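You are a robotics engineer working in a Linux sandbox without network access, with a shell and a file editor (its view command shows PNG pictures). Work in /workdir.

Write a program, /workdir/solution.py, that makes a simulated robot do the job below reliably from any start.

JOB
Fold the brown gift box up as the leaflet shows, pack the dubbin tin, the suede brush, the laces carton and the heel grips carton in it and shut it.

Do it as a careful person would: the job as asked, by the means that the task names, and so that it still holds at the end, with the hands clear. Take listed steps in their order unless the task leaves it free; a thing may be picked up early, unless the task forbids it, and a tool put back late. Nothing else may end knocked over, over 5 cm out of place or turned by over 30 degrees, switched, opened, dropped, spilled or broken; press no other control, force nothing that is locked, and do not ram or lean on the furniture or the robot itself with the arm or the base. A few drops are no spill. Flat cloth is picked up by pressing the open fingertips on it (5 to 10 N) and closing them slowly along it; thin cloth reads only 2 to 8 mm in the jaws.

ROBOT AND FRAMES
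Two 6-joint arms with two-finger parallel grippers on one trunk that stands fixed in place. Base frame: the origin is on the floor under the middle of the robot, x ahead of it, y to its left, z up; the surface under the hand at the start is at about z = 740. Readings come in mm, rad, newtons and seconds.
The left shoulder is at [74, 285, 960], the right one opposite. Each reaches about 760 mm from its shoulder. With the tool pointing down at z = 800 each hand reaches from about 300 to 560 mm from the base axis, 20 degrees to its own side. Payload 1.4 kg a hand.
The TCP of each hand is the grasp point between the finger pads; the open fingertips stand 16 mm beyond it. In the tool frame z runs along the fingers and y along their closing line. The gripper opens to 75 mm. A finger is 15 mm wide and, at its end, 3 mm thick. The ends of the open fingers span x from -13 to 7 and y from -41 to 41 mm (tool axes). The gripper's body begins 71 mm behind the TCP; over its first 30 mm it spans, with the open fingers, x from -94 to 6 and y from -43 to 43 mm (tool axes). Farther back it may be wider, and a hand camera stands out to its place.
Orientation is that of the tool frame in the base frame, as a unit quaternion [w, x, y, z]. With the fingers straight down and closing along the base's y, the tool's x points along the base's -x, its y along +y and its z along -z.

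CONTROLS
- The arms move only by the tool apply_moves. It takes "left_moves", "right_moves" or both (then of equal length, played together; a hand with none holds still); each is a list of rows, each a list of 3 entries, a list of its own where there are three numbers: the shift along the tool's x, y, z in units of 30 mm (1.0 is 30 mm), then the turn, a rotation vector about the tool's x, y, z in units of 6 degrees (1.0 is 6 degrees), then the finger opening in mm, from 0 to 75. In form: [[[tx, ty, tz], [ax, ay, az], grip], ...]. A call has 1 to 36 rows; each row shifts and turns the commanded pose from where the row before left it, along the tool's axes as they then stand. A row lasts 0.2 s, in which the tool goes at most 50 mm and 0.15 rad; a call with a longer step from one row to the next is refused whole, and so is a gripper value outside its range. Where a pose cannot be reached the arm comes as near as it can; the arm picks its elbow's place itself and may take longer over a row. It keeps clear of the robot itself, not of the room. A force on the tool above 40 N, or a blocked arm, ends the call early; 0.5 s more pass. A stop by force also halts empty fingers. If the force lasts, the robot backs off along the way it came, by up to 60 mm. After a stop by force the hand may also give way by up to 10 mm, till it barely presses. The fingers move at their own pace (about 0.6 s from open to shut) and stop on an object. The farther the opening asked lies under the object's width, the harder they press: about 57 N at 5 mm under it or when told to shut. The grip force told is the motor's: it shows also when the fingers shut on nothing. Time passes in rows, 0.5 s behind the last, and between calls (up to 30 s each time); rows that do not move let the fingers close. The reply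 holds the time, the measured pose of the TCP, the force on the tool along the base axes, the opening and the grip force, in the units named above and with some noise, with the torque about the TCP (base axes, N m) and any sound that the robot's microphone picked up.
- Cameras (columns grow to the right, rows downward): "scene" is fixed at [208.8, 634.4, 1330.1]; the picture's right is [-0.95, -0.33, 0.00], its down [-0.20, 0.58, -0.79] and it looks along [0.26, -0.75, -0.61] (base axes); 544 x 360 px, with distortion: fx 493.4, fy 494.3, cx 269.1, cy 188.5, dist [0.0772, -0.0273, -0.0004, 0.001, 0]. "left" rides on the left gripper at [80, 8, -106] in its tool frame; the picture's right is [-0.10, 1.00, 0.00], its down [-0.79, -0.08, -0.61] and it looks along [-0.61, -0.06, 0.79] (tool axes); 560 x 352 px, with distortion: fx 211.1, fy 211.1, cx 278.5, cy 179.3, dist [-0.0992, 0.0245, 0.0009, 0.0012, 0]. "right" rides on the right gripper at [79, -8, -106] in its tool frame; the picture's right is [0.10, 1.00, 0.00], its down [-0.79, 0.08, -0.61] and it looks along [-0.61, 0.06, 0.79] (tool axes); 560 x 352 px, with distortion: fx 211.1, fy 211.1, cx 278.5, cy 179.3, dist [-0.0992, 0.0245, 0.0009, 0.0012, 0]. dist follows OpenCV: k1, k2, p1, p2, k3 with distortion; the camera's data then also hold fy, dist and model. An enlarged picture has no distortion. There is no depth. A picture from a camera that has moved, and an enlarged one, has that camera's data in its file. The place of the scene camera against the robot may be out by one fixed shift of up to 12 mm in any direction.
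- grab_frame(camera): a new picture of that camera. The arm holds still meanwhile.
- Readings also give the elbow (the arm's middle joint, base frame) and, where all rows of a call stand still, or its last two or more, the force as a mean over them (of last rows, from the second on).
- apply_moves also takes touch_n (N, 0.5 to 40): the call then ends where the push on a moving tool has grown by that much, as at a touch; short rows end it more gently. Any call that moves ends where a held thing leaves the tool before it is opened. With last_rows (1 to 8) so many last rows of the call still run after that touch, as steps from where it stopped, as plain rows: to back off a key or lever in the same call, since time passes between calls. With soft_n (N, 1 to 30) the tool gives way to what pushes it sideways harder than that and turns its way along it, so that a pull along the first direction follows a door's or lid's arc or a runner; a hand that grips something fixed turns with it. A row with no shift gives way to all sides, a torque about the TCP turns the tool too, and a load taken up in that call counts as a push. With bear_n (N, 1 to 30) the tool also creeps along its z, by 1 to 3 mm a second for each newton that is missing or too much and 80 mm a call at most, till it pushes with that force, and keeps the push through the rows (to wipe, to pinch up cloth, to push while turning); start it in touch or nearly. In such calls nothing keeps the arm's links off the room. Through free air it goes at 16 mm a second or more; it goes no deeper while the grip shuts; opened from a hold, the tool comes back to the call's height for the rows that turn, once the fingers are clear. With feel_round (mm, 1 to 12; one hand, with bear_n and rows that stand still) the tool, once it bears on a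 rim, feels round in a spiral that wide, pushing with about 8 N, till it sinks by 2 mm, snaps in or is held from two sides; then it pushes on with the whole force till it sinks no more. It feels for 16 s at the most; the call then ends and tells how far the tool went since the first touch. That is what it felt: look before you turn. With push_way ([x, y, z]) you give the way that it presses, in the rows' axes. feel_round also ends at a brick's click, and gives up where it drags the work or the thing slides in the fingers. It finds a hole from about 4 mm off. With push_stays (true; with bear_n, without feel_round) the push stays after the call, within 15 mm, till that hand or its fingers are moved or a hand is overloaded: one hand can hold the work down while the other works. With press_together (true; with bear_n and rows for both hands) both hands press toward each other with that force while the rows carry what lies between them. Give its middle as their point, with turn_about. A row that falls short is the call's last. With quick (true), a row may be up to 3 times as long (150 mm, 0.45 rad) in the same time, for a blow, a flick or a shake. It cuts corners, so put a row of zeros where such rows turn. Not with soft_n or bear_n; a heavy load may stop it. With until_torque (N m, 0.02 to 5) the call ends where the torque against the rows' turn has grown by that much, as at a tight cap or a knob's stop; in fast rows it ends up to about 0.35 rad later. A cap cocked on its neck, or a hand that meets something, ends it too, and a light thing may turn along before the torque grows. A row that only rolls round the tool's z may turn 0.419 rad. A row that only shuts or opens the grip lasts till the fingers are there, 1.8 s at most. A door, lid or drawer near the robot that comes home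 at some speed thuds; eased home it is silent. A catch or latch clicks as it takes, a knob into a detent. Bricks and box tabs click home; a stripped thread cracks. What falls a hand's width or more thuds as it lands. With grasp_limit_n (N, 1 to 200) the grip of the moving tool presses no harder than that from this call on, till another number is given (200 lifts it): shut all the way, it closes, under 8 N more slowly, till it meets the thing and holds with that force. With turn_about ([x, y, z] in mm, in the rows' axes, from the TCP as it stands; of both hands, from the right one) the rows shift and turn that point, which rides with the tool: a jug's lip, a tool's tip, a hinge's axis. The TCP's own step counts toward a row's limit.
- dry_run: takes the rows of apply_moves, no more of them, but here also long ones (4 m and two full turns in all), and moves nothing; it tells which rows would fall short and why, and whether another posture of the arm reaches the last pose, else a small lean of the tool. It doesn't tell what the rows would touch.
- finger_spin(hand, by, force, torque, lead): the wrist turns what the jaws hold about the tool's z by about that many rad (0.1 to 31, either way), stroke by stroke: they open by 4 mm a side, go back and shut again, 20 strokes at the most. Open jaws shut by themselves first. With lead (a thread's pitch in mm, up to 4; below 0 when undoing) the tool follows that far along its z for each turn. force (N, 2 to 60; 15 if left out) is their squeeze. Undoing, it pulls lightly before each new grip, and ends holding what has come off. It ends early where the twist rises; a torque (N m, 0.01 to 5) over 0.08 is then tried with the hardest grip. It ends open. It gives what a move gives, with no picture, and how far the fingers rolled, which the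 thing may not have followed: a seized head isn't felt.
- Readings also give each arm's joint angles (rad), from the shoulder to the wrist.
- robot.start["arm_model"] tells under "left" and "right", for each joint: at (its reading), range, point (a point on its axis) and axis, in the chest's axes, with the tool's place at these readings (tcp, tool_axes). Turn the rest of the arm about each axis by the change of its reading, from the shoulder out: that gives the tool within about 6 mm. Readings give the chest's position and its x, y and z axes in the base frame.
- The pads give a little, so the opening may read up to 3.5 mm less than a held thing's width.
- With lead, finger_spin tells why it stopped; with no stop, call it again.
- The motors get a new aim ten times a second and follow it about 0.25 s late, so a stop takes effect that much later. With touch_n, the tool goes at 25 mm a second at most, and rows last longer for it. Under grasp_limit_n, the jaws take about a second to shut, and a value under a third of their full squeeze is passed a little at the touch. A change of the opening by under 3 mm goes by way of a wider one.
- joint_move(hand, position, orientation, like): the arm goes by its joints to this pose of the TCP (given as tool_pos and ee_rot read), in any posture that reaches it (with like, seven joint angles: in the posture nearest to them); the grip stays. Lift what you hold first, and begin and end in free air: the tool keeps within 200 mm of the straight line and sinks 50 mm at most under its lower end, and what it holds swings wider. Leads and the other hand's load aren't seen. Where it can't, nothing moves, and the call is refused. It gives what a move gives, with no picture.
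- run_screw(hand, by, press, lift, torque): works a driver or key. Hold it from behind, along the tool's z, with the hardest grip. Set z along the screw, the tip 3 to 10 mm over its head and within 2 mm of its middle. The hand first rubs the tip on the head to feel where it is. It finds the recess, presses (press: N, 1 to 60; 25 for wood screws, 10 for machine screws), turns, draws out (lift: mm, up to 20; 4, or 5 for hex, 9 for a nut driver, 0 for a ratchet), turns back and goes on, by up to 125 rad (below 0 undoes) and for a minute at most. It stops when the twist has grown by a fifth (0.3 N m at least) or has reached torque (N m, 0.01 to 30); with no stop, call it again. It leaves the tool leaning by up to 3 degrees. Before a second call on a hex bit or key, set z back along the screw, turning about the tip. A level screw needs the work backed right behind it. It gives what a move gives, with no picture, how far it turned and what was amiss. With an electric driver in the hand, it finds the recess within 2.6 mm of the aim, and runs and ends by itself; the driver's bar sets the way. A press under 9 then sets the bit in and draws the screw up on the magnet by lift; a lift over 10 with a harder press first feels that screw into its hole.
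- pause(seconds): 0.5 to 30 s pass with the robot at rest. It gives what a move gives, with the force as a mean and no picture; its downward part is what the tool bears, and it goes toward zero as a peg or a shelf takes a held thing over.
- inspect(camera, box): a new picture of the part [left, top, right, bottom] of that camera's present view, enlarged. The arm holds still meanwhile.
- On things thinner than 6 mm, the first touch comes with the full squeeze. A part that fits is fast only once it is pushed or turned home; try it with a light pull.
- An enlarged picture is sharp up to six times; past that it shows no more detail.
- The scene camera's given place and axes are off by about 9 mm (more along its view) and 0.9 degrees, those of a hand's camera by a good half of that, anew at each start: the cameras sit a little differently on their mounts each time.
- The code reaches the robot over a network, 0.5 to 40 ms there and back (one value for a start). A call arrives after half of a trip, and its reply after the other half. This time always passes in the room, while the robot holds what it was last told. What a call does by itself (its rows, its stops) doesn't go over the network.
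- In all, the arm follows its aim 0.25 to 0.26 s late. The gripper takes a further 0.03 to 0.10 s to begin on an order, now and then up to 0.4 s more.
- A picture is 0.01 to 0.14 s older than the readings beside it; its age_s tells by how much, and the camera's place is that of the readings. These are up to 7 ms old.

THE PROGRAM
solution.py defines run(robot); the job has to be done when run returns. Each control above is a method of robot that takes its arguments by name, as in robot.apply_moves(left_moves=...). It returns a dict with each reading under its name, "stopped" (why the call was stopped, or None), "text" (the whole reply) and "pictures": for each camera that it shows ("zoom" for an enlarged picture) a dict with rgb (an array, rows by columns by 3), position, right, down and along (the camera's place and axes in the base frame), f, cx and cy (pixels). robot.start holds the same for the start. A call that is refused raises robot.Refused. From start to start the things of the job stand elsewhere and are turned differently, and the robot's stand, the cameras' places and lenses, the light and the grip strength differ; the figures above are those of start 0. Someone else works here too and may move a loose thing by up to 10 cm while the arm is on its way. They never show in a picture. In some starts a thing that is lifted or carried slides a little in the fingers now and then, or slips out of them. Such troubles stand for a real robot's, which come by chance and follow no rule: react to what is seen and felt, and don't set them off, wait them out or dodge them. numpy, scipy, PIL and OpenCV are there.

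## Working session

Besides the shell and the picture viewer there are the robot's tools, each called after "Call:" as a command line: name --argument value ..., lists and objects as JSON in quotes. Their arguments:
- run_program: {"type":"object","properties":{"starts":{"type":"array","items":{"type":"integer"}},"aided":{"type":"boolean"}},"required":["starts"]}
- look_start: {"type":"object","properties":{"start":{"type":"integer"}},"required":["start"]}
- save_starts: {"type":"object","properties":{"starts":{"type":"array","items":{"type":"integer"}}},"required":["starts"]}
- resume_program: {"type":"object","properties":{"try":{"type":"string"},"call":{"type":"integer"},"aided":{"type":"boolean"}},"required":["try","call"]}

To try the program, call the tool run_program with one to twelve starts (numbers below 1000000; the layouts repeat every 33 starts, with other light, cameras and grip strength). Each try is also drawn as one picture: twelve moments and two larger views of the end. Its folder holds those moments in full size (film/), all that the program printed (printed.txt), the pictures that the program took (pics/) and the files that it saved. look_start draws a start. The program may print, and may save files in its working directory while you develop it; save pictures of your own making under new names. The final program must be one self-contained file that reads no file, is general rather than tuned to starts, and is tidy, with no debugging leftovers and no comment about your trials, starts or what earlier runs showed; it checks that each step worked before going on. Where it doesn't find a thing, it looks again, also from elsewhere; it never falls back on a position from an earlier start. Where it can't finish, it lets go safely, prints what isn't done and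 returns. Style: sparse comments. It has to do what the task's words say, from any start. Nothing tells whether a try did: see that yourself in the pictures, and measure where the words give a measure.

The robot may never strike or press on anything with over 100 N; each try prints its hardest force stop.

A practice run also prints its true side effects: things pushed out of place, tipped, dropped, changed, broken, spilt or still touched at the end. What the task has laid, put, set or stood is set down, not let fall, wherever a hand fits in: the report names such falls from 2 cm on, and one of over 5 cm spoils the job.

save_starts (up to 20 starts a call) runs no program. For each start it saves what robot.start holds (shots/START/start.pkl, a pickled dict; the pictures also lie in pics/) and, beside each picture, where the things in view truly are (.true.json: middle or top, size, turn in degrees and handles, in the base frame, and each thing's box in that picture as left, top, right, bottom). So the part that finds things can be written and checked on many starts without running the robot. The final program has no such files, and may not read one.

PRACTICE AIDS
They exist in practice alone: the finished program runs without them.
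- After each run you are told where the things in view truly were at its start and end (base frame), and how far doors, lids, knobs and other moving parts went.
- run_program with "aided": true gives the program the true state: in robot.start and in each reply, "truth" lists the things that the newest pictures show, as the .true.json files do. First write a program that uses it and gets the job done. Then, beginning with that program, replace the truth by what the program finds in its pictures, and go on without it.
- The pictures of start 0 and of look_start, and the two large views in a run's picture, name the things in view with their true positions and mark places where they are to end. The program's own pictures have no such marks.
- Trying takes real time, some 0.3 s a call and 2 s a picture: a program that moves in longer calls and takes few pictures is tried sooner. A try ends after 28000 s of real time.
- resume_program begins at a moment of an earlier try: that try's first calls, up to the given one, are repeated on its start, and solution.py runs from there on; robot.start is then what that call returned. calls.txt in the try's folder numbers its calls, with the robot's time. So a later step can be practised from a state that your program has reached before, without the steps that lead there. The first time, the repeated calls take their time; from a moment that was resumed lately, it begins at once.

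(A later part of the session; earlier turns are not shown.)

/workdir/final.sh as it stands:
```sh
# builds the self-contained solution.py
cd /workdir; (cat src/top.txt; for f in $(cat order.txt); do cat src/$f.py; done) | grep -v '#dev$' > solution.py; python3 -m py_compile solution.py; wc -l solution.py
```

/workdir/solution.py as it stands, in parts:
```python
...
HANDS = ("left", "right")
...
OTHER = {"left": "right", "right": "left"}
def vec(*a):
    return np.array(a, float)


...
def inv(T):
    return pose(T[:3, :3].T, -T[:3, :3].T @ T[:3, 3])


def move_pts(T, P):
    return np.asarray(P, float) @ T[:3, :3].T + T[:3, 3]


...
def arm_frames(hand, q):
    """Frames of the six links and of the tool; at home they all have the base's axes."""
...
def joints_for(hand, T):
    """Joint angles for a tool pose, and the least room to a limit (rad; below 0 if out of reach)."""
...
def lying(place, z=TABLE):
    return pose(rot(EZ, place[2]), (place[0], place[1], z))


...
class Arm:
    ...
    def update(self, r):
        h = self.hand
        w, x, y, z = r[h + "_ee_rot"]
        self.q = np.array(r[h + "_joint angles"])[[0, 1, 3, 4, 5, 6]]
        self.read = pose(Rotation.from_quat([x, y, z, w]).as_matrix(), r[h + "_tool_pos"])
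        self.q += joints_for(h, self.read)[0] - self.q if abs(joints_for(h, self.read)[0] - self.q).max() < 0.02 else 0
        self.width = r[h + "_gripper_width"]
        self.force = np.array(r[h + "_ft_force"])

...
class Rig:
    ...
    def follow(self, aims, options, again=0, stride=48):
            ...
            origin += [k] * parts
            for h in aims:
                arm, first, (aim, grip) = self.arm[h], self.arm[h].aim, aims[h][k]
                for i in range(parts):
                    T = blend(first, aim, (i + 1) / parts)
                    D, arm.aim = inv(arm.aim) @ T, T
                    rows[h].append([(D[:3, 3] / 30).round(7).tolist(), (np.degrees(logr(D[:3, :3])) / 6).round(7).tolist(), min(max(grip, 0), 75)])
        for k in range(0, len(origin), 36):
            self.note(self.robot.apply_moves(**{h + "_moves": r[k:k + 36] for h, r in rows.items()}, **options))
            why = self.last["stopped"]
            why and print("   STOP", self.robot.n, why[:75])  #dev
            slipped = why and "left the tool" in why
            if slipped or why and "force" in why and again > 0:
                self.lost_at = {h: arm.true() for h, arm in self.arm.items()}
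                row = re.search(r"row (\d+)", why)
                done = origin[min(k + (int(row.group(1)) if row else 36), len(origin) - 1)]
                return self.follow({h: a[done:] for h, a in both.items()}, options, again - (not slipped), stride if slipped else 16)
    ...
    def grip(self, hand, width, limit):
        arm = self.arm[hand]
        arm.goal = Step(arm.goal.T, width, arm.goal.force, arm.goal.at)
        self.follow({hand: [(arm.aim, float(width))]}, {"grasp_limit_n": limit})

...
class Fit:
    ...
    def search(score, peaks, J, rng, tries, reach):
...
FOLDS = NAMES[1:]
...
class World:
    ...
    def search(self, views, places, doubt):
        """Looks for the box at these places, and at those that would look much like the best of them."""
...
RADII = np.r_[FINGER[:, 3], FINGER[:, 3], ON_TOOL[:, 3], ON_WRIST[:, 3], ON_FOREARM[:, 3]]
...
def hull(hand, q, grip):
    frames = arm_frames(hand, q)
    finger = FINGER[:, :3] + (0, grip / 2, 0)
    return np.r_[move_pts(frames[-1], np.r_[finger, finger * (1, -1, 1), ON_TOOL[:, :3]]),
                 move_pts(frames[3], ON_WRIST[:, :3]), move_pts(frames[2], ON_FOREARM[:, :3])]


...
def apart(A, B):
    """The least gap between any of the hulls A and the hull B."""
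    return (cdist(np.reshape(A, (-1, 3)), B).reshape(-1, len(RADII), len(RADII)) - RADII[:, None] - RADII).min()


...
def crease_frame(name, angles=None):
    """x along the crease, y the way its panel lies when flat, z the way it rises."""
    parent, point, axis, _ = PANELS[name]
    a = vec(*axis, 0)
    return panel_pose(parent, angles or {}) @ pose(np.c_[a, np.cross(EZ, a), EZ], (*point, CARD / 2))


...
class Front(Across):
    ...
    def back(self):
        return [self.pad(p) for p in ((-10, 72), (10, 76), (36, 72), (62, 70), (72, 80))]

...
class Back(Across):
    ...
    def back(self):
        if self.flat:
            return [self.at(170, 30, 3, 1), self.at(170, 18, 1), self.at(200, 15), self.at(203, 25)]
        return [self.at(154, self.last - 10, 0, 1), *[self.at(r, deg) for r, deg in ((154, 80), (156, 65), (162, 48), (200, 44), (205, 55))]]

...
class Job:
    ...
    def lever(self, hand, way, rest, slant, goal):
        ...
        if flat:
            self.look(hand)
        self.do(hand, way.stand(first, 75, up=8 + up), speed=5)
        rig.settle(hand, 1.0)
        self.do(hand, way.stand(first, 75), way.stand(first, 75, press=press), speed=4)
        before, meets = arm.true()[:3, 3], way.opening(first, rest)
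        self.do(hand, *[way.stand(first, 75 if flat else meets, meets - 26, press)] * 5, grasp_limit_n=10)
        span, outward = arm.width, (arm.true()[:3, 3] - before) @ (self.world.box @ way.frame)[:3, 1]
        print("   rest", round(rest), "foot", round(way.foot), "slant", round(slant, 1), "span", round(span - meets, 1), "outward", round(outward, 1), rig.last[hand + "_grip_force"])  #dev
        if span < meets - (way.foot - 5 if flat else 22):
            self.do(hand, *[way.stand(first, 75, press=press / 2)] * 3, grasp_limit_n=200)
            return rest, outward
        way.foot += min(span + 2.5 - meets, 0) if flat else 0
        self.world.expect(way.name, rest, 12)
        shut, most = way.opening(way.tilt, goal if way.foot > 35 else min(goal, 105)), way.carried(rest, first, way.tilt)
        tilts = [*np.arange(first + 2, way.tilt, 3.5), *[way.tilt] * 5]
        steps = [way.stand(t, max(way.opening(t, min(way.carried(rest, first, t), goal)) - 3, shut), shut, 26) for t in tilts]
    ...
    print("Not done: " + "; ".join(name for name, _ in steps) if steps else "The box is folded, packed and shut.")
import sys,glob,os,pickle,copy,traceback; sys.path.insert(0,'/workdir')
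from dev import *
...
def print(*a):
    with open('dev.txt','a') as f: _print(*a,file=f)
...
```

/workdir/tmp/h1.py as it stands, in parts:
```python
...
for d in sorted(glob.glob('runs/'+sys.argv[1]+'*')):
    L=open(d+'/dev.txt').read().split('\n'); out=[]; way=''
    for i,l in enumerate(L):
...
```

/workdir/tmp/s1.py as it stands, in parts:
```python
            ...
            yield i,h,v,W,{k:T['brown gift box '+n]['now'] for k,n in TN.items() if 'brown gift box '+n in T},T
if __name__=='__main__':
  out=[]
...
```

View /workdir/tmp/m.png

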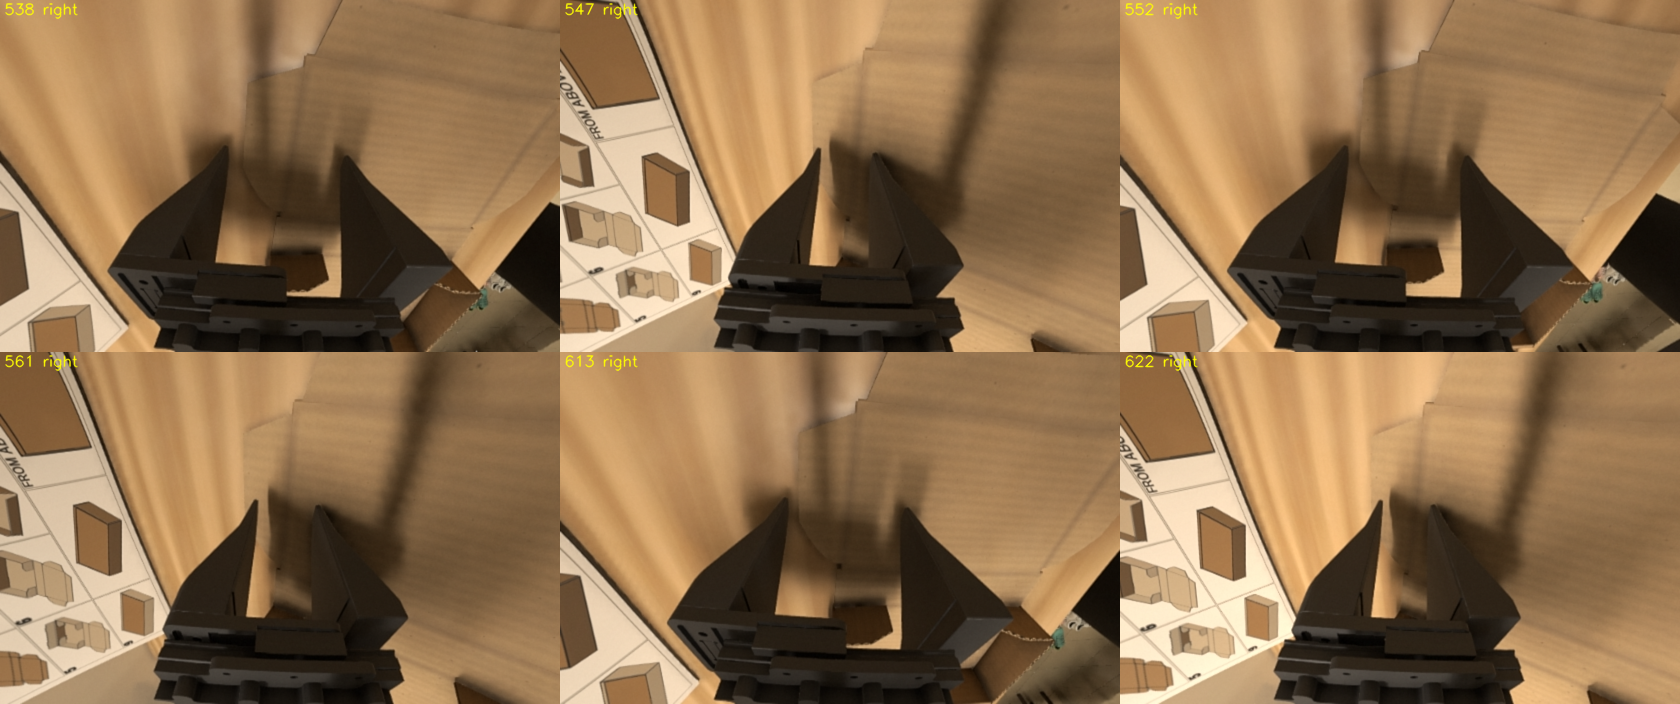

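```bash
cd /workdir && cat tmp/s1.py | head -40; cat > tmp/w1.py <<'E'
import sys,pickle; sys.path.insert(0,'/workdir')
exec(open('solution.py').read().split('import sys,glob')[0])
np.set_printoptions(precision=1,suppress=True,linewidth=170)
def show(run,calls,name,hand='right'):
    L=pickle.load(open(f'runs/{run}/log.pkl','rb')); M=pickle.load(open(f'runs/{run}/meta.pkl','rb'))
    print(run,name)
    for n in calls:
        m=M[max(k for k in M if k<calls[0]+0.5)]['mean']; m=M[min(k for k in M if k>calls[0])]['mean'] if 0 else m
        k=12*HANDS.index(hand); off=np.radians(m[k:k+6]+m[k+6:k+12]); F=lying(m[24:27])@crease_frame(name)
        nm,kw,r,ex=L[n]
        if nm!='apply_moves': continue
        q=np.array(r[hand+'_joint angles'])[[0,1,3,4,5,6]]; T=inv(F)@arm_frames(hand,q+off)[-1]; G=inv(F)@ex[hand][1]; w=r[hand+'_gripper_width']
        s=np.sign(T[1,1]); y=T[:3,1]*s; gy=G[:3,1]*s
        a,b=move_pts(T,vec(1,-s*w/2,16)),move_pts(T,vec(1,s*w/2,16))
        print(n,len(kw[hand+'_moves']),kw.get('grasp_limit_n'),'tilt %.1f goal %.1f'%(np.degrees(np.arcsin(y[2])),np.degrees(np.arcsin(gy[2]))),'yaw %.1f'%np.degrees(np.arcsin(y[0])),'lean %.1f'%np.degrees(np.arcsin(T[2,0])),'in',a,'out',b,'w',w,r[hand+'_grip_force'],'F',np.array(r[hand+'_ft_force'])@F[:3,:3])
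if __name__=='__main__':
    show('081_start97',range(539,547),('wing',1)); show('081_start97',range(553,561),('wing',1))
    show('081_start86',range(413,421),('wing',1)); show('081_start86',range(501,509),('wing',-1))
E
./py tmp/w1.py
```

```text
from lib import *
TN={'front':'front wall','rim':'wall top','inner':'inner wall','back':'back wall','lid':'lid','flap':'lid flap'}
for _s,_n in((1,'left'),(-1,'right')):
    TN['side',_s]=_n+' side'; TN['front ear',_s]=_n+' front ear'; TN['back ear',_s]=_n+' back ear'; TN['wing',_s]=_n+' lid wing'
class R: pass
def worlds(run):
    """yields (call, hand, view, W before the picture, truth dict)"""
    L=pickle.load(open(run+'/log.pkl','rb')); M=pickle.load(open(run+'/meta.pkl','rb')); last=None
    for i,(n,kw,r,C) in enumerate(L):
        if 'left_tool_pos' in r: last=r
        if i in M:
            m=M[i]; h=kw['camera']; rob=R(); rob.start=last; rig=Rig(rob); W=World(rig,(0,0,0)); W.believe(m['mean'].copy(),m['cov'].copy()); rig.arm[h].mount=m['mount']
            v=View(r['pictures'][h]); v.mask=np.unpackbits(m['mask'])[:v.rgb.shape[0]*v.rgb.shape[1]].reshape(v.rgb.shape[:2])
            T={t['name']:t for t in r.get('truth') or []}
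            yield i,h,v,W,{k:T['brown gift box '+n]['now'] for k,n in TN.items() if 'brown gift box '+n in T},T
if __name__=='__main__':
  out=[]
  for run in sys.argv[1:]:
    for i,h,v,W,A,T in worlds(glob.glob(f'runs/{run}*')[0]):
        names=[k for k in A if W.cov[27+FOLDS.index(k),27+FOLDS.index(k)]>60]
        if not names or not W.take(h,v): continue
        for k in names:
            t0=time.time(); a,val=scan_fold(v,inv(W.box)@W.camera(h),W.angles,k,-6,120); j=val.argmax(); second=val[abs(a-a[j])>14].max()
            print(run[4:],i,h[0],TN[k],'true',round(A[k]),'fit',round(W.angles[k]),'scan',a[j],round(val[j],1),'2nd',round(second,1),'at true',round(val[abs(a-A[k]).argmin()],1))
081_start97 ('wing', 1)
539 3 None tilt -1.2 goal -2.0 yaw -0.6 lean 10.2 in [  1.9 -28.8   7. ] out [ 1.1 45.6  5.4] w 74.5 0.1 F [-0.9 -2.3  3. ]
540 1 None tilt -2.1 goal -2.0 yaw 1.6 lean 10.3 in [  0.7 -34.8   6.4] out [ 2.7 39.6  3.7] w 74.5 0.0 F [ 3.9 -9.9  0.8]
541 1 None tilt -1.9 goal -2.0 yaw 0.3 lean 9.9 in [  0.1 -32.2   6.3] out [ 0.5 42.3  3.9] w 74.5 0.0 F [-3.2  5.8 -2.2]
542 1 None tilt -1.7 goal -2.0 yaw -0.4 lean 9.8 in [  0.4 -30.3   6.6] out [-0.1 44.1  4.4] w 74.5 0.0 F [-2.4  7.8 -2.9]
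543 5 None tilt -1.8 goal -2.0 yaw -0.5 lean 9.6 in [ -0.1 -30.9  -2. ] out [-0.8 43.5 -4.4] w 74.5 0.0 F [ 0.4 -3.1 12.1]
544 5 10 tilt -1.5 goal -2.0 yaw -0.7 lean 9.5 in [ -0.3 -23.   -1.3] out [-1.  37.5 -2.9] w 60.5 5.9 F [-3.9  5.4 13.6]
545 8 20 tilt 12.0 goal 10.5 yaw 2.4 lean 6.9 in [ -5.1 -12.2  -3.6] out [-3.6 20.5  3.4] w 33.5 0.1 F [ 0.5  2.2 20.4]
546 9 14 tilt 27.0 goal 26.0 yaw 3.3 lean 5.3 in [ -3.  -16.7  -4.5] out [-1.2 12.5 10.4] w 32.8 0.0 F [ 1.2  5.  17.2]
081_start97 ('wing', 1)
553 3 None tilt -2.2 goal -2.1 yaw -0.7 lean 9.1 in [ -3.3 -32.2   6.3] out [-4.2 42.8  3.4] w 75.0 0.0 F [ 0.6 -3.5  2.4]
554 1 None tilt -3.1 goal -2.1 yaw 0.1 lean 9.8 in [ -1.1 -37.    4.9] out [-0.9 37.9  0.8] w 75.0 0.0 F [ 2.8 -9.2  1. ]
555 1 None tilt -2.6 goal -2.1 yaw 0.2 lean 10.4 in [  1.2 -34.9   6.6] out [ 1.5 40.   3.2] w 75.0 0.1 F [-4.2  7.4  0.1]
556 1 None tilt -2.5 goal -2.1 yaw 0.3 lean 10.0 in [ -0.  -34.5   6.9] out [ 0.4 40.4  3.7] w 75.0 0.1 F [-3.6  6.1 -0.8]
557 5 None tilt -2.3 goal -2.1 yaw 0.9 lean 9.3 in [ -3.7 -34.5  -2.7] out [-2.4 40.2 -5.7] w 74.8 0.1 F [-1.5  2.9 13.9]
558 5 10 tilt -2.0 goal -2.1 yaw 0.9 lean 9.4 in [ -3.8 -28.7  -3.1] out [-2.7 37.2 -5.4] w 66.0 6.6 F [-0.3 -2.2 14.4]
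559 8 20 tilt 11.1 goal 10.4 yaw 1.3 lean 7.5 in [ -5.9 -20.9  -4.5] out [-5.1 15.4  2.7] w 37.0 0.0 F [-1.   3.  22.1]
560 9 14 tilt 26.0 goal 26.0 yaw 1.8 lean 6.2 in [ -4.3 -26.3  -5.8] out [-3.1  6.5 10.2] w 36.5 0.0 F [-0.1  5.2 18.2]
081_start86 ('wing', 1)
413 5 10 tilt -1.9 goal -2.0 yaw 0.7 lean 9.7 in [ -2.  -29.9  -1.3] out [-1.3 35.8 -3.5] w 65.7 7.2 F [ 1.1 -3.2 12.7]
414 8 20 tilt 11.6 goal 10.5 yaw 0.7 lean 7.0 in [ -4.9 -20.8  -3.1] out [-4.3 29.8  7.2] w 51.7 11.7 F [-0.6  3.8 21.1]
415 9 14 tilt 27.9 goal 26.0 yaw 3.0 lean 4.5 in [ -6.3 -16.5  -3.3] out [-4.4 16.  14. ] w 36.9 0.1 F [ 0.7  6.3 14.6]
417 6 200 tilt 8.1 goal 4.0 yaw -0.9 lean 8.4 in [ -5.5 -12.5  -3.5] out [-6.6 61.3  7. ] w 74.5 0.0 F [ 1.7 -2.5 20.4]
418 11 None tilt 2.6 goal 4.0 yaw -1.5 lean 9.6 in [ -0.5 -23.5  53.6] out [-2.5 51.3 57.1] w 74.9 0.1 F [ 0.4 -0.5 -4.6]
420 4 None tilt -3.3 goal -2.8 yaw 2.4 lean 9.6 in [ -3.2 -45.8  23.1] out [-0.  28.9 18.9] w 74.9 0.0 F [  6.1 -11.    2.1]
081_start86 ('wing', -1)
501 5 10 tilt -2.1 goal -2.0 yaw -0.5 lean -0.1 in [  5.2 -26.8  -0.6] out [ 4.6 37.7 -3. ] w 64.6 6.6 F [-0.9 -0.2 14.9]
502 8 20 tilt 13.2 goal 10.5 yaw -1.0 lean 0.0 in [  4.4 -20.2  -0.5] out [ 3.5 32.  11.8] w 53.6 11.3 F [-0.5  2.8 22.2]
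503 9 14 tilt 29.7 goal 26.0 yaw -0.9 lean -0.6 in [  3.6 -12.1  -0.1] out [ 2.9 22.2 19.5] w 39.5 7.1 F [-1.5  4.3 20.6]
505 6 200 tilt 9.3 goal 4.0 yaw 0.6 lean -1.2 in [ 3.8 -9.8 -0.5] out [ 4.5 62.9 11.5] w 73.7 0.1 F [ 2.6  1.3 20.9]
506 11 None tilt 4.3 goal 4.0 yaw 1.0 lean -0.2 in [  2.5 -17.8  58. ] out [ 3.8 56.5 63.5] w 74.5 0.0 F [-0.6 -0.4 -4. ]
508 4 None tilt -2.6 goal -3.0 yaw 0.7 lean 0.8 in [ -3.4 -33.3  16.8] out [-2.5 41.1 13.5] w 74.5 0.0 F [-0.8 -1.3  2.9]
```

```bash
cd /workdir && cat > tmp/c1.py <<'E'
import sys,pickle,glob,re; sys.path.insert(0,'/workdir')
exec(open('solution.py').read().split('import sys,glob')[0])
np.set_printoptions(precision=0,suppress=True,linewidth=170)
def q6(r,h): return np.array(r[h+'_joint angles'])[[0,1,3,4,5,6]]
for run in ('081_start84','081_start88','081_start94','081_start86','081_start90'):
    L=pickle.load(open(f'runs/{run}/log.pkl','rb')); c=0
    for n,(nm,kw,r,ex) in enumerate(L):
        if nm!='apply_moves': continue
        m=re.search(r'(left|right) hand out of reach.*?meet the other arm; short by ([\d.]+)',r['text'])
        if not m: continue
        h=m.group(1); o=OTHER[h]; c+=1
        if c>4: break
        A=hull(h,q6(r,h),r[h+'_gripper_width']); B=hull(o,q6(r,o),r[o+'_gripper_width']); Bo=hull(o,joints_for(o,L[n-1][3][o][0])[0],0)
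        D=cdist(A,B)-RADII[:,None]-RADII; i,j=np.unravel_index(D.argmin(),D.shape)
        print(run[4:],n,h,m.group(2),'true-true %.0f true-aim %.0f'%(D.min(),apart(A,Bo)),i,j,len(RADII),A[i],B[j],np.array(r[o+'_tool_pos']))
E
./py tmp/c1.py; cat > tmp/c2.py <<'E'
import sys,pickle,glob,re; sys.path.insert(0,'/workdir')
exec(open('solution.py').read().split('import sys,glob')[0])
for run in sorted(glob.glob('runs/081_*')):
    M=pickle.load(open(run+'/meta.pkl','rb')); t=open(run+'/dev.txt').read()
    m=re.search(r'CKPT fold-left-back-ear-in call (\d+)',t)
    if not m: continue
    n=int(m.group(1)); ks=[k for k in sorted(M) if k>n]; b=re.search(r'way back.*\n(?:.*\n)*?(\d+) look',t)
    def ang(k): return [round(M[k]['mean'][27+FOLDS.index(x)]) for x in (('back ear',1),('back ear',-1),('front ear',1),('front ear',-1))]
    tr=[re.findall(x+r'=(\d+)',t[:m.start()])[-1] for x in ('Lbe','Rbe','Lfe','Rfe')]
    print(run[-7:],ang(ks[0]),ang(int(b.group(1))) if b else '',tr,re.findall(r"way \('front ear', (-?1)\) (.).*?'flip': (-?1), 'lean': (-?\d+), 'first': (\w+).*?'last': (\d+)",t))
E
./py tmp/c2.py
```

```text
start84 210 left 19.0 true-true 2 true-aim 5 62 55 70 [ 338. -229. 1029.] [ 320. -292. 1039.] [ 277. -292.  899.]
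start84 214 right 4.0 true-true -0 true-aim 0 55 62 70 [ 320. -292. 1039.] [ 339. -230. 1048.] [ 360. -179.  857.]
start84 216 left 49.0 true-true 0 true-aim 0 62 55 70 [ 339. -230. 1049.] [ 319. -292. 1039.] [ 276. -292.  898.]
start84 223 left 14.0 true-true -2 true-aim -2 62 61 70 [ 338. -231. 1054.] [ 358. -291. 1067.] [ 271. -293.  899.]
start88 223 left 4.0 true-true 2 true-aim 2 62 44 70 [ 364. -223. 1012.] [ 345. -254.  981.] [ 258. -292.  903.]
start88 224 left 25.0 true-true 1 true-aim 1 62 44 70 [ 364. -224. 1011.] [ 345. -254.  981.] [ 258. -292.  903.]
start88 233 left 12.0 true-true 6 true-aim 6 62 44 70 [ 359. -215. 1006.] [ 346. -258.  980.] [ 258. -295.  903.]
start88 242 left 11.0 true-true 2 true-aim 2 62 44 70 [ 367. -220. 1002.] [ 346. -257.  981.] [ 258. -295.  903.]
start94 231 left 10.0 true-true 16 true-aim 14 62 44 70 [ 383. -197. 1004.] [ 359. -252.  988.] [ 278. -285.  900.]
start94 240 left 6.0 true-true 13 true-aim 14 62 44 70 [ 380. -203. 1005.] [ 359. -255.  987.] [ 278. -288.  899.]
start94 241 left 31.0 true-true 12 true-aim 13 62 44 70 [ 379. -203. 1005.] [ 359. -255.  987.] [ 278. -288.  899.]
start94 546 right 4.0 true-true 10 true-aim 6 17 64 70 [447.  50. 981.] [490.  99. 969.] [434.  20. 755.]
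start86 213 left 11.0 true-true 1 true-aim 4 45 17 70 [ 331. -227.  939.] [ 318. -242.  956.] [ 270. -291.  902.]
start86 219 left 18.0 true-true -5 true-aim -6 62 61 70 [ 344. -234. 1053.] [ 358. -291. 1068.] [ 270. -290.  902.]
start86 221 left 28.0 true-true 0 true-aim -1 62 44 70 [ 343. -235. 1024.] [ 353. -254.  984.] [ 269. -292.  901.]
start86 222 left 21.0 true-true 2 true-aim -0 62 47 70 [ 329. -215. 1006.] [ 323. -255.  981.] [ 264. -294.  901.]
start90 648 right 5.0 true-true 15 true-aim 18 1 60 70 [367.  37. 902.] [359.  39. 864.] [439. -18. 756.]
start84 [79, 85, 70, 88] [78, 86, 90, 90] ['78', '85', '70', '85'] [('1', 'l', '1', '30', '0', '120'), ('-1', 'l', '-1', '0', '25', '140')]
start86 [82, 85, 83, 89] [82, 85, 90, 90] ['84', '85', '83', '85'] [('1', 'l', '1', '15', '0', '140'), ('-1', 'l', '-1', '0', '25', '140')]
start89 [83, 85, 82, 88] [83, 85, 90, 90] ['83', '84', '81', '85'] [('1', 'l', '1', '30', '25', '140'), ('-1', 'l', '-1', '0', '0', '140')]
start90 [79, 86, 90, 94] [77, 86, 90, 90] ['78', '85', '70', '86'] [('1', 'l', '1', '30', '25', '120'), ('-1', 'l', '-1', '0', '25', '140')]
start93 [82, 84, 82, 84] [82, 84, 90, 90] ['82', '85', '82', '85'] [('1', 'l', '1', '30', '0', '140'), ('-1', 'l', '-1', '0', '25', '140')]
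start94 [76, 84, 84, 85] [75, 85, 90, 90] ['75', '84', '83', '84'] [('1', 'l', '1', '15', '0', '140'), ('-1', 'l', '-1', '0', '25', '140')]
start95 [83, 82, 82, 88] [83, 83, 90, 90] ['83', '85', '81', '84'] [('1', 'l', '1', '30', '0', '140'), ('-1', 'l', '-1', '0', '0', '140')]
start96 [78, 85, 83, 86] [78, 85, 90, 90] ['78', '85', '83', '84'] [('1', 'l', '1', '15', '0', '140'), ('-1', 'l', '-1', '0', '25', '140')]
start97 [83, 85, 69, 89]  ['83', '85', '70', '86'] [('1', 'l', '1', '30', '25', '120'), ('-1', 'l', '-1', '0', '25', '140')]
```

```bash
cd /workdir && for s in 86 89 95; do echo == $s; awk '/CKPT pack-dubbin/{p=1} p' runs/081_start$s/dev.txt | grep -vE "cpu|^  File|^    |Traceback|lies" | sed -E 's/ +/ /g; s/(Ls|Rs|Lfe|Rfe|Lbe|Rbe|fw|wt|iw)=[-0-9]+ ?//g; s/box\[[^]]*\]y[0-9]+t[0-9]+//; s/ at \[[^]]*\]//' | cut -c1-170 | head -24; done; echo == 97; awk '/CKPT find/{p=1} /CKPT fold-sides/{p=0} p' runs/081_start97/dev.txt | grep -E "way|rest|tipped|TROUBLE|shift" | sed -E 's/ +/ /g; s/box\[[^]]*\]y-?[0-9]+t[0-9]+//; s/ at \[[^]]*\]//; s/err .* w / w /' | cut -c1-70 | tr '\n' ';'
```

```text
== 86
CKPT pack-dubbin-tin call 699
shut [(10.0, -1, 0), (10.0, -1, 0)]
702 look left ok q=0.41 n=210 d[-8, 1]+1 !wt~88 !iw~90  flap=53 lid=9 bw=45
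709 look right ok q=0.32 n=82 d[-8, 2]+1 !wt~88 !iw~90  flap=53 lid=9 bw=45
714 claw err [0.8 2.1 0. ] F [ 3.2 -2.2 4.7] w 63.8 1.3  bw=91 lid=54 flap=53 Lw=95
 outcomes [(0.38, 122), (0.37, 123), (0.41, 123)]
717 look left ok q=0.41 n=123 d[-9, 2]+0 !wt~88 !iw~90 !flap~52 !Lbe~82 !Rbe~85  bw=91 lid=56 flap=43 Lw=95 Rw=91 
 measure flap 52 -> 57 4.4 3.1
724 landed err [ 2.4 1.4 -3.8] F [-0.8 0.1 5.1] w 0.0 16.9  flap=53 bw=89 lid=68 Lw=95 
726 bent err [ 6.7 1.3 -4.7] F [-18.6 -10.3 5.2] w 0.0 16.5  flap=110 bw=85 lid=78 Lw=94
728 lowered err [7.4 1.9 3.7] F [-12.8 0.1 6.3] w 0.0 16.8  flap=100 bw=86 lid=85 Lw=93
730 off err [ 3.3 -4.4 -1.6] F [ 1.5 -0.6 -2.9] w 0.0 16.8  bw=87 lid=96 flap=84 Lw=93 
 outcomes [(0.46, 77), (0.46, 77), (0.43, 88), (0.44, 76), (0.38, 71), (0.39, 88), (0.36, 100), (0.36, 100), (0.37, 100), (0.37, 100)]
735 look left ok q=0.46 n=77 d[-9, 5]+1 !wt~88 !iw~90 !Rw~93  flap=84 lid=96 Rw=89 Lw=93 
CKPT shut-lid call 736
END  bw=87 
== 89
CKPT pack-dubbin-tin call 629
shut [(10.0, -1, 0), (10.0, -1, 0)]
632 look left ok q=0.46 n=198 d[2, 17]+3  bw=44
639 look right ok q=0.38 n=64 d[2, 17]+3  flap=60 lid=12 
645 claw err [ 1.8 2. -1.9] F [ 5.4 -6.1 6.2] w 63.7 0.4  bw=91 lid=54 flap=59
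 outcomes [(0.42, 109), (0.43, 115), (0.42, 118)]
648 look left ok q=0.43 n=115 d[3, 15]+4 !Lbe~83 !Rbe~85  bw=91 lid=58 flap=57 Lw=87 Rw=88 
 measure flap 59 -> 60 6.2 5.6
655 landed err [ 2.1 2.3 -1.5] F [-2.1 -0.9 3.9] w 0.0 2.3  flap=64 bw=88 lid=68 
657 bent err [8.7 3.6 2.1] F [-15.1 -2.6 7. ] w 0.0 1.3  flap=117 bw=84 lid=72 
659 lowered err [6.5 4.3 9.6] F [-11.3 2. 7.4] w 0.0 1.6  flap=108 bw=85 lid=80 
661 off err [-3.9 -6.2 -6.8] F [ 1.8 1.4 -4.2] w 0.0 2.0  bw=87 lid=96 flap=84 Rw=88
 outcomes [(0.46, 77), (0.42, 76), (0.48, 73), (0.48, 73), (0.48, 85), (0.47, 86), (0.42, 101), (0.42, 101), (0.36, 101), (0.36, 101)]
666 look left ok q=0.48 n=85 d[4, 15]+3 !lid~63 !flap~36  flap=84 lid=96 Rw=88
TROUBLE 666 Trouble('the lid has sprung open') ['shut2239']
667 trouble err [-1.2 3. -5.2] F [ 3.8 10.1 -0.4] w 75.0 0.1  flap=84 lid=96 Lw=88 
shut [(9.0, -1, -10), (10.0, -1, 0)]
673 look left BAD q=0.31 n=125 d[4, 15]+3 !lid~63 !flap~36  flap=84 lid=96 Lw=88 Rw=88
search [(2, 0.32), (-16, 0.21), (-14, 0.22), (-3, 0.27), (0, 0.3), (-17, 0.14)] [435.3 10.1 -96.6]
TROUBLE 673 Lost('the box does not look as it should') ['shut2237', 'lower_lid2167', 'look1694']
674 trouble err [1.2 4. 0.6] F [-1.8 -9.9 1.8] w 0.0 42.5  flap=84 lid=96 Lw=88 Rw=88
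search [(12, 0.35), (2, 0.37), (-22, 0.33), (3, 0.36), (15, 0.38), (-10, 0.29), (12, 0.35), (12, 0.35), (15, 0.4)] [401.8 13.3 -95.7]
search [(21, 0.39), (17, 0.39), (-17, 0.34), (20, 0.39), (22, 0.38), (-9, 0.28), (14, 0.39), (21, 0.39), (14, 0.38)] [433.9 11.9 -97. ]
search [(10, 0.37), (-16, 0.26), (-10, 0.34), (14, 0.37), (-7, 0.3), (-2, 0.33), (14, 0.37), (14, 0.35), (15, 0.35), (-5, 0.35)] [433.6 -3.8 -97.3]
== 95
CKPT pack-dubbin-tin call 733
shut [(10.0, -1, 0), (10.0, -1, 0)]
736 look left ok q=0.44 n=211 d[5, 4]+0 !wt~90 !iw~89  bw=46
743 look right ok q=0.37 n=89 d[5, 4]+0 !wt~90 !iw~89  flap=60 lid=9 bw=46
749 claw err [1.5 3.9 3.7] F [ 7. -6. 7.7] w 64.4 1.0  lid=53 bw=91 flap=60
 outcomes [(0.39, 130), (0.4, 130), (0.44, 100)]
752 look left ok q=0.44 n=100 d[4, 3]+1 !wt~90 !iw~89 !lid~65 !flap~59 !Lbe~83 !Rbe~83  bw=91 lid=61 flap=48 Lw=93 Rw=88 
 measure flap 59 -> 60 7.6 4.3
RuntimeError: time

759  flap=65 bw=89 lid=67 
760  flap=65 bw=89 lid=67 
761  flap=65 bw=89 lid=67 
== 97
way ('side', -1) 10.0 right -1 0 [ 0. -101.5 1.5]; rest 0 foot 26 slant -2.0 span -7.3 outward 1.9 7.2;26 tipped  w 29.5 0.0  Rs=13; rest 4 foot 26 slant -1.6 span -2.0 outward -0.2 10.0;40 tipped  w 39.0 12.1  Rs=47 fw=1; rest 20 foot 28 slant -1.8 span -2.5 outward -5.5 10.3;53 tipped  w 43.2 5.2  Rs=56 fw=1; rest 27 foot 30 slant -1.8 span -4.0 outward -6.4 12.4;66 tipped  w 36.5 0.0  Rs=92; rest 51 foot 40 slant -1.8 span -15.0 outward -11.3 1.3;79 tipped  w 22.2 4.6  Rs=137 Rfe=-5 Rbe=-5;way ('side', 1) 5.7 right 1 0 [ 0. 101.5 1.5]; rest 0 foot 26 slant -2.0 span -25.1 outward 3.0 3.7;TROUBLE 96 Trouble('the right hand cannot reach') ['fold_sides2253', ';way ('side', 1) 3.1 right 1 0 [-35. 101.5 1.5]; rest 0 foot 26 slant -2.0 span -8.3 outward -2.5 8.4;114 tipped  w 29.0 0.2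  Ls=1 fw=1; rest 4 foot 26 slant -2.9 span -13.9 outward 3.1 7.1;128 tipped  w 39.5 11.6  Ls=34; rest 16 foot 27 slant -2.1 span -3.8 outward -6.4 13.8;141 tipped  w 41.5 1.7  Ls=35; rest 23 foot 29 slant -2.1 span -5.2 outward -6.9 11.6;154 tipped  w 44.0 3.5  Ls=44; rest 25 foot 29 slant -2.1 span -2.5 outward -5.9 9.8;167 tipped  w 38.8 8.5  Ls=45; rest 29 foot 30 slant -2.1 span -7.0 outward -6.5 13.1;180 tipped  w 40.5 3.7  Ls=53; rest 31 foot 31 slant -2.1 span -2.8 outward -3.9 13.7;193 tipped  w 37.0 0.1  Ls=95 Rs=81; rest 51 foot 40 slant -2.1 span -22.5 outward -13.2 2.7;TROUBLE 206 Trouble("the ('side', 1) does not come up") ['fold_sides22;way ('side', 1) 8.3 right 1 -10 [-35. 101.5 1.5]; rest 52 foot 40 slant -2.0 span -17.5 outward -12.1 2.0;222 tipped  w 23.5 4.2  Ls=136 Lfe=-3 Lbe=-3 Rs=81; rest 80 foot 42 slant -2.0 span -4.1 outward -15.7 0.0;237 tipped  w 23.0 4.8  Ls=137 Lfe=-4 Lbe=-4 Rs=81;
```

```bash
cd /workdir && cat src/fit.py | sed -n 1,299p
```

```text
# ---------------------------------------------------------------- fitting the card to pictures

def in_polygon(pts, poly):
    x, y = pts[..., 0, None], pts[..., 1, None]
    a, b = poly, np.roll(poly, -1, 0)
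    cross = (a[:, 1] > y) != (b[:, 1] > y)
    at = a[:, 0] + (y - a[:, 1]) * (b[:, 0] - a[:, 0]) / np.where(a[:, 1] == b[:, 1], 1, b[:, 1] - a[:, 1])
    return (cross & (x < at)).sum(-1) % 2 == 1


NAMES = list(PANELS)
OUTLINES = [np.array(PANELS[n][3], float) for n in NAMES]


def card_marks(step=9.0):
    """Points along the cuts and creases: place, outward direction, panel, and the crease's panel or -1."""
    marks = []
    for k, outline in [*enumerate(OUTLINES), *((0, np.array(s)) for s in SLOTS)]:
        hole = len(outline) == 4 and k == 0 and abs(outline[0, 0]) < 60
        for a, b in zip(outline, np.roll(outline, -1, 0)):
            length = np.linalg.norm(b - a)
            if length < 7:
                continue
            out = vec(b[1] - a[1], a[0] - b[0]) / length
            if in_polygon((a + b) / 2 + 0.3 * out, outline) != hole:
                out = -out
            n = max(1, round((length - 3) / step))
            for t in (np.arange(n) + 0.5) / n:
                p = a + (b - a) * (1.5 + t * (length - 3)) / length
                beyond = [j for j, o in enumerate(OUTLINES) if j != k and in_polygon(p + 0.5 * out, o)]
                if not beyond:
                    marks.append((*p, *out, k, -1))
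                elif PANELS[NAMES[beyond[0]]][0] == NAMES[k]:
                    marks.append((*p, *out, k, beyond[0]))
    return np.array(marks)


MARKS = card_marks()


def all_panel_poses(angles):
    out = {}
    for name, (parent, point, axis, _) in PANELS.items():
        out[name] = np.eye(4) if parent is None else out[parent] @ about(
            (*point, CARD / 2), (*axis, 0), angles.get(name, 0.0))
    return np.array([out[n] for n in NAMES])


def finger_mask(view, tool, width, held=None):
    """Where the hand's own fingers and body, and the corners of what it holds, stand in its picture."""
    mask = np.zeros(view.rgb.shape[:2], np.uint8)
    parts = [[(x, y, z) for x in (8, -95) for y in (-50, 50) for z in (-68, -80)]]
    for s in (1, -1):
        parts.append([(x, s * (width / 2 + y), z) for z, xs, ys in (
            (18, (-8, 7), (-2, 5)), (-25, (-45, 8), (-2, 14)), (-72, (-95, 8), (-2, 28))) for x in xs for y in ys])
    for part in parts + ([] if held is None else [held]):
        px = view.pixels(move_pts(tool, part))
        cv2.fillConvexPoly(mask, cv2.convexHull(np.clip(px, -5e3, 5e3).astype(np.int32)), 1)
    return cv2.dilate(mask, np.ones((5, 5), np.uint8))


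def mask_balls(view, camera, centres, radii):
    """Masks the balls that stand in the picture, such as those of the other hand."""
    local = move_pts(inv(camera), centres)
    ahead = local[:, 2] > np.maximum(0.45 * np.linalg.norm(local, axis=1), 1.5 * radii)
    for px, size in zip(view.pixels(centres[ahead], camera), view.f[0] * radii[ahead] / local[ahead, 2]):
        cv2.circle(view.mask, (round(px[0]), round(px[1])), round(size), 1, -1)


class Sight:
    """The marks of the card as one picture should show them, and how well it shows them at each sideways shift."""

    SUB = 2

    def __init__(self, view, camera, angles, reach, panels=None):
        frames = all_panel_poses(angles)
        eye = camera[:3, 3]
        m = MARKS if panels is None else MARKS[np.isin(MARKS[:, 4], [NAMES.index(n) for n in panels])]
        k, child, out = m[:, 4].astype(int), m[:, 5].astype(int), np.c_[m[:, 2:4], 0 * m[:, 0]]
        local_eye = np.einsum("nji,nj->ni", frames[:, :3, :3], eye - frames[:, :3, 3])
        local = np.c_[m[:, :2], np.full(len(m), CARD / 2)]
        to_eye = local_eye[k] - local
        to_eye /= np.linalg.norm(to_eye, axis=1)[:, None]
        facing, above = (to_eye * out).sum(1), to_eye[:, 2]
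        bent = np.radians([angles.get(n, 0.0) for n in NAMES])[child] * (child >= 0)
        corner = abs(bent) > 0.45
        crease, face = (child >= 0) & ~corner, (child < 0) & (facing > 0.12)
        beyond = above * np.cos(bent) - facing * np.sin(bent)
        inward = np.c_[-np.sin(bent / 2), np.cos(bent / 2)] * np.sign(bent)[:, None]
        grazing = np.c_[above, -facing] / (np.hypot(above, facing) + 1e-9)[:, None]
        grazing *= -np.sign((grazing * inward).sum(1))[:, None]
        hollow = (above * bent > 0) & (beyond * bent > 0)
        off = np.where(hollow[:, None], inward / np.maximum(np.cos(bent / 2), 0.4)[:, None],
                       np.where((above * beyond > 0)[:, None], -inward, grazing))
        off = np.where(corner[:, None], off, np.c_[0 * above, np.sign(above) * ~face])
        local = np.c_[local + CARD / 2 * (off[:, :1] * out + off[:, 1:] * EZ), np.ones(len(m))]
        P = np.einsum("nij,nj->ni", frames[k], local)[:, :3]
        keep = ~crease | (above > 0.15)
        for j, F in enumerate(frames):
            q, e = (P - F[:3, 3]) @ F[:3, :3], local_eye[j]
            with np.errstate(divide="ignore", invalid="ignore"):
                t = (CARD / 2 - q[:, 2]) / (e[2] - q[:, 2])
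            hit = (t > 0) & (t < 1) & (k != j) & (child != j) & (abs(q[:, 2] - CARD / 2) > 1.7)
            if hit.any():
                keep[hit] &= ~in_polygon((q[hit] + t[hit, None] * (e - q[hit]))[:, :2], OUTLINES[j])

        def shifted(d):
            return view.pixels(P + np.einsum("nij,nj->ni", frames[k][:, :3, :3], d), camera) - px

        px = view.pixels(P, camera)
        along = shifted(np.c_[-m[:, 3], m[:, 2], 0 * k] * 0.1) * 10
        scale = np.linalg.norm(along, axis=1) + 1e-9
        normal = along[:, ::-1] * (1, -1) / scale[:, None]
        wide = abs((shifted(np.where(crease[:, None], out * 4.5, EZ * CARD)) * normal).sum(1))
        keep &= view.inside(px, 4) & ((P - eye) @ camera[:3, 2] > 25) & (scale > 0.12)
        keep &= (~crease | (wide > 1.0))
        if view.mask is not None:
            at = np.clip(px, 0, view.size - 1).astype(int)
            keep &= view.mask[at[:, 1], at[:, 0]] == 0
        self.view, self.reach = view, reach
        self.k, self.local, self.px, self.normal = k[keep], local[keep], px[keep], normal[keep]
        self.crease, self.face, self.corner = crease[keep], face[keep], corner[keep]
        self.score = self.scores(along[keep], wide[keep]) if keep.any() and reach else np.zeros((0, 2 * reach * self.SUB + 1))

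    def scores(self, along, wide):
        view, sub, pad = self.view, self.SUB, 14
        s = np.arange(-(self.reach + pad) * sub, (self.reach + pad) * sub + 1) / sub
        length = np.clip(4 * np.linalg.norm(along, axis=1), 3, 9)
        t = np.linspace(-1, 1, 7)[None, :, None] * (along * (length / np.linalg.norm(along, axis=1))[:, None])[:, None]
        grid = (self.px[:, None, None] + t[:, :, None] + s[:, None] * self.normal[:, None, None]).astype(np.float32)
        grid = grid.reshape(-1, len(s), 2)
        strip = cv2.remap(view.tones(), grid, None, cv2.INTER_LINEAR, borderValue=(0, 0, 0, 1))
        strip = strip.reshape(len(self.px), 7, len(s), 4).mean(1)
        total = np.cumsum(strip, 1)
        rows, mid = np.arange(len(strip))[:, None], np.arange(pad * sub, len(s) - pad * sub)[None]

        def mean(lo, hi):
            lo, hi = (np.round(np.broadcast_to(x, len(strip)) * sub).astype(int)[:, None] for x in (lo, hi))
            return (total[rows, mid + hi] - total[rows, mid + lo - 1]) / (hi - lo + 1)[..., None]

        half = np.clip(wide / 2, 0.5, 7)
        core = np.maximum(half - 0.5, 0.5) * np.where(self.crease, 0.7, 1)
        near, far = half + 0.8, half + np.where(self.crease, 1.8 + 0.7 * half, 2.3)
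        middle, left, right = mean(-core, core), mean(-far, -near), mean(near, far)
        dl, dr = left[..., 0] - middle[..., 0], right[..., 0] - middle[..., 0]
        dark = np.maximum(0.75 * np.minimum(dl, dr) + 0.25 * np.minimum(np.maximum(dl, dr), 3 * np.minimum(dl, dr)), 0)

        def jump(at):
            slope = (mean(at + 3, at + 5) - mean(at + 0.5, at + 2.5) + mean(at - 2.5, at - 0.5) - mean(at - 5, at - 3)) / 2
            return np.linalg.norm((mean(at + 0.5, at + 2) - mean(at - 2, at - 0.5) - slope)[..., :3] * (1, 1.5, 1.5), axis=-1)

        r = dark / np.where(self.crease, 0.03, np.clip(0.04 * wide, 0.04, 0.2))[:, None]
        borders = (jump(-half) + jump(half)) / 0.2
        r = np.where(self.face[:, None], np.maximum(r, borders), np.where(self.crease[:, None], r, jump(0) / 0.05))
        score = r * r / (1 + r * r) * (0.8 + 0.2 * r / np.maximum(ndimage.maximum_filter1d(r, 13, 1), 1e-6)) ** 3
        return (score * (np.maximum(left[..., 3], right[..., 3]) < 0.05)).astype(np.float32)

    def shifts(self, camera, angles):
        P = np.einsum("nij,nj->ni", all_panel_poses(angles)[self.k], self.local)[:, :3]
        return ((self.view.pixels(P, camera) - self.px) * self.normal).sum(1)


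def carried_by(name):
    """The panel and those that hang on it."""
    return [name, *(n for child in NAMES if PANELS[child][0] == name for n in carried_by(child))]


def scan_fold(view, camera, angles, name, low, high):
    """How well the picture shows the panel at each angle: the angles, and a value for each."""
    tried = np.arange(low, high + 1, 1.5 if name in ("back", "lid") else 3)
    values = []
    for a in tried:
        score = Sight(view, camera, {**angles, name: a}, 6, carried_by(name)).score
        near = score[:, 8:17] * np.exp(-0.5 * (np.arange(-4, 5) / 3.5) ** 2)
        values.append((near.max(1, initial=0) - 0.5 * score.mean(1) - 0.25).sum())
    return tried, np.array(values)


def climb(score, J, prior_at, x, widths):
    """Moves x (in units of its prior spread) so that the shifts J x sit on peaks of the score rows."""
    s = (np.arange(score.shape[1]) - score.shape[1] // 2) / Sight.SUB
    for width in widths:
        for _ in range(3):
            w = score * np.exp(-0.5 * ((s - (J @ x)[:, None]) / width) ** 2)
            mass = w.sum(1) + 1e-9
            target = w @ s / mass
            weight = np.minimum(mass / (Sight.SUB * min(width, 1.5) * 1.5), 1) ** 2 / (0.5 + width) ** 2
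            H = (J.T * weight) @ J + np.eye(len(x))
            x = np.linalg.solve(H, (J.T * weight) @ target + prior_at)
    return x, H


def score_at(score, shifts):
    at = np.clip(np.round(shifts * Sight.SUB).astype(int) + score.shape[1] // 2, 0, score.shape[1] - 1)
    return score[np.arange(len(score)), at]


class Fit:
    """Finds the parameters for which scene(x) = (camera poses in the box frame, folds) matches the pictures."""

    def __init__(self, views, scene, spread, panels=None, tries=6000):
        spread = np.array(spread, float)
        rng = np.random.default_rng(0)
        x = np.zeros(len(spread))
        for stage, reach in enumerate((None, 8, 5)):
            cameras, angles = scene(x * spread)
            if reach is None:
                probe = [Sight(v, c, angles, 1, panels) for v, c in zip(views, cameras)]
                swing = np.linalg.norm(self.slopes(probe, scene, x, spread), axis=1)
                reach = int(np.clip(2.8 * np.percentile(swing, 80), 6, 45)) if len(swing) else 6
            sights = [Sight(v, c, angles, reach, panels) for v, c in zip(views, cameras)]
            score = np.concatenate([s.score for s in sights])
            J = self.slopes(sights, scene, x, spread)
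            if len(score) < 4:
                self.x, self.H, self.count, self.quality, self.sights = x * spread, np.eye(len(x)), 0, 0.0, []
                self.sigma = spread
                return
            score -= 0.7 * score.mean(1, keepdims=True)
            peaks = np.maximum(score, 0)
            if stage == 0:
                step = self.search(score, peaks, J, rng, tries, reach)
            else:
                step, H = climb(peaks, J, -x, np.zeros(len(x)), (2.5, 1.5, 1) if stage == 1 else (1.2, 0.8))
            x = x + step
        self.x, self.H, self.sights = x * spread, H, sights
        self.sigma = np.sqrt(np.diag(np.linalg.inv(H))) * spread
        self.hits = score_at(ndimage.maximum_filter1d(peaks, 3, 1), J @ step)
        self.k = np.concatenate([s.k for s in sights])
        self.count, self.quality = len(self.hits), float(self.hits.mean())

    @staticmethod
    def slopes(sights, scene, x, spread):
        columns = []
        for d in np.eye(len(x)) * 0.02:
            cameras, angles = scene((x + d) * spread)
            columns.append(np.concatenate([s.shifts(c, angles) for s, c in zip(sights, cameras)]) / 0.02)
        return np.array(columns).T

    @staticmethod
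    def search(score, peaks, J, rng, tries, reach):
        n = J.shape[1]
        X, value = rng.normal(size=(tries, n)) * 1.1, None
        for blur, noise in ((reach / 9, 0.35), (reach / 14, 0.18), (reach / 22, 0.08), (reach / 30, 0)):
            soft = ndimage.gaussian_filter1d(score, max(blur, 0.7) * Sight.SUB, axis=1) * max(blur / 1.2, 1)
            value = score_at(soft, X @ J.T).sum(1) - 0.25 * (X * X).sum(1)
            X = X[np.argsort(-value)[:60]]
            if noise:
                X = np.concatenate([X, np.repeat(X, tries // 120, 0) + noise * rng.normal(size=(tries // 120 * 60, n))])
        ends = [climb(peaks, J, np.zeros(n), x, (3, 2, 1.2))[0] for x in X[:48:6]]
        return max(ends, key=lambda x: score_at(score, J @ x).sum() - 0.25 * x @ x)


# Outline of a finger: (z, x) of the slanted edge of its inner face, (z, thickness) of its straight edge.
FINGER_SLANT = np.array([(-32, -38.9), (-24, -33.4), (-16, -28.2), (-8, -23.2), (0, -18), (6, -12.9), (10, -9.3),
                         (13, -6.7)])
FINGER_BACK = np.array([(-54, 24.2), (-46, 22.3), (-38, 19), (-30, 15.6), (-22, 12.3), (-14, 9), (-6, 6.8), (0, 5.7),
                        (6, 4.7), (10, 3.9)])


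def camera_mount(view, mount, width):
    """The camera's true pose on the tool, from the outline of the fingers in its picture, and how well it fits."""
    marks = []
    for s in (1, -1):
        marks += [((x, s * width / 2, z), (d, 0, 1), -EX)
                  for (z, x), d in zip(FINGER_SLANT, np.gradient(*FINGER_SLANT.T[::-1]))]
        marks += [((6, s * (width / 2 + y), z), (0, s * d, 1), s * EY)
                  for (z, y), d in zip(FINGER_BACK, np.gradient(*FINGER_BACK.T[::-1]))]
        marks.append(((6, s * (width / 2 + 1.3), 16), EY, EX))
    P, along, outward = np.array(marks).transpose(1, 0, 2)

    def camera(x):
        return mount @ pose(rotv(np.radians(x[:3] * 0.5)), x[3:] * (4, 4, 7))

    x = np.zeros(6)
    for reach in (40, 6):
        px = view.pixels(P, camera(x))
        t = view.pixels(P + 0.1 * along, camera(x)) - px
        t /= np.linalg.norm(t, axis=1)[:, None]
        n = t[:, ::-1] * (1, -1)
        n *= np.sign(((view.pixels(P + 0.1 * outward, camera(x)) - px) * n).sum(1))[:, None]
        s = np.arange(-2 * reach - 4, 2 * reach + 5) / 2
        grid = px[:, None, None] + vec(-1.2, 0, 1.2)[:, None, None] * t[:, None, None] + s[:, None] * n[:, None, None]
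        strip = cv2.remap(view.tones(), grid.reshape(-1, len(s), 2).astype(np.float32), None, cv2.INTER_LINEAR)
        strip = strip.reshape(len(P), 3, len(s), 4).mean(1)
        light = np.exp(strip[..., 0])
        warm = light * (0.5 + strip[..., 1] + strip[..., 2])
        r = np.maximum(2 * (warm[:, 6:-2] - warm[:, 2:-6]) / (light[:, 8:] + light[:, :-8]), 0)
        score = r / (r + 0.3) * (r / np.maximum(ndimage.maximum_filter1d(r, 9, 1), 1e-6)) ** 4
        J = np.array([((view.pixels(P, camera(x + d)) - px) * n).sum(1) / 0.02 for d in np.eye(6) * 0.02]).T
        score, J = np.tile(score, (5, 1)), np.tile(J, (5, 1))
        if reach > 6:
            step = Fit.search(score - 0.7 * score.mean(1, keepdims=True), 2 * score, J, np.random.default_rng(0), 6000,
                              reach)
        else:
            step = climb(2 * score, J, -x, np.zeros(6), (2, 1.2, 0.8))[0]
        x = x + step
    return camera(x), float(score_at(score, J @ step).mean())
```

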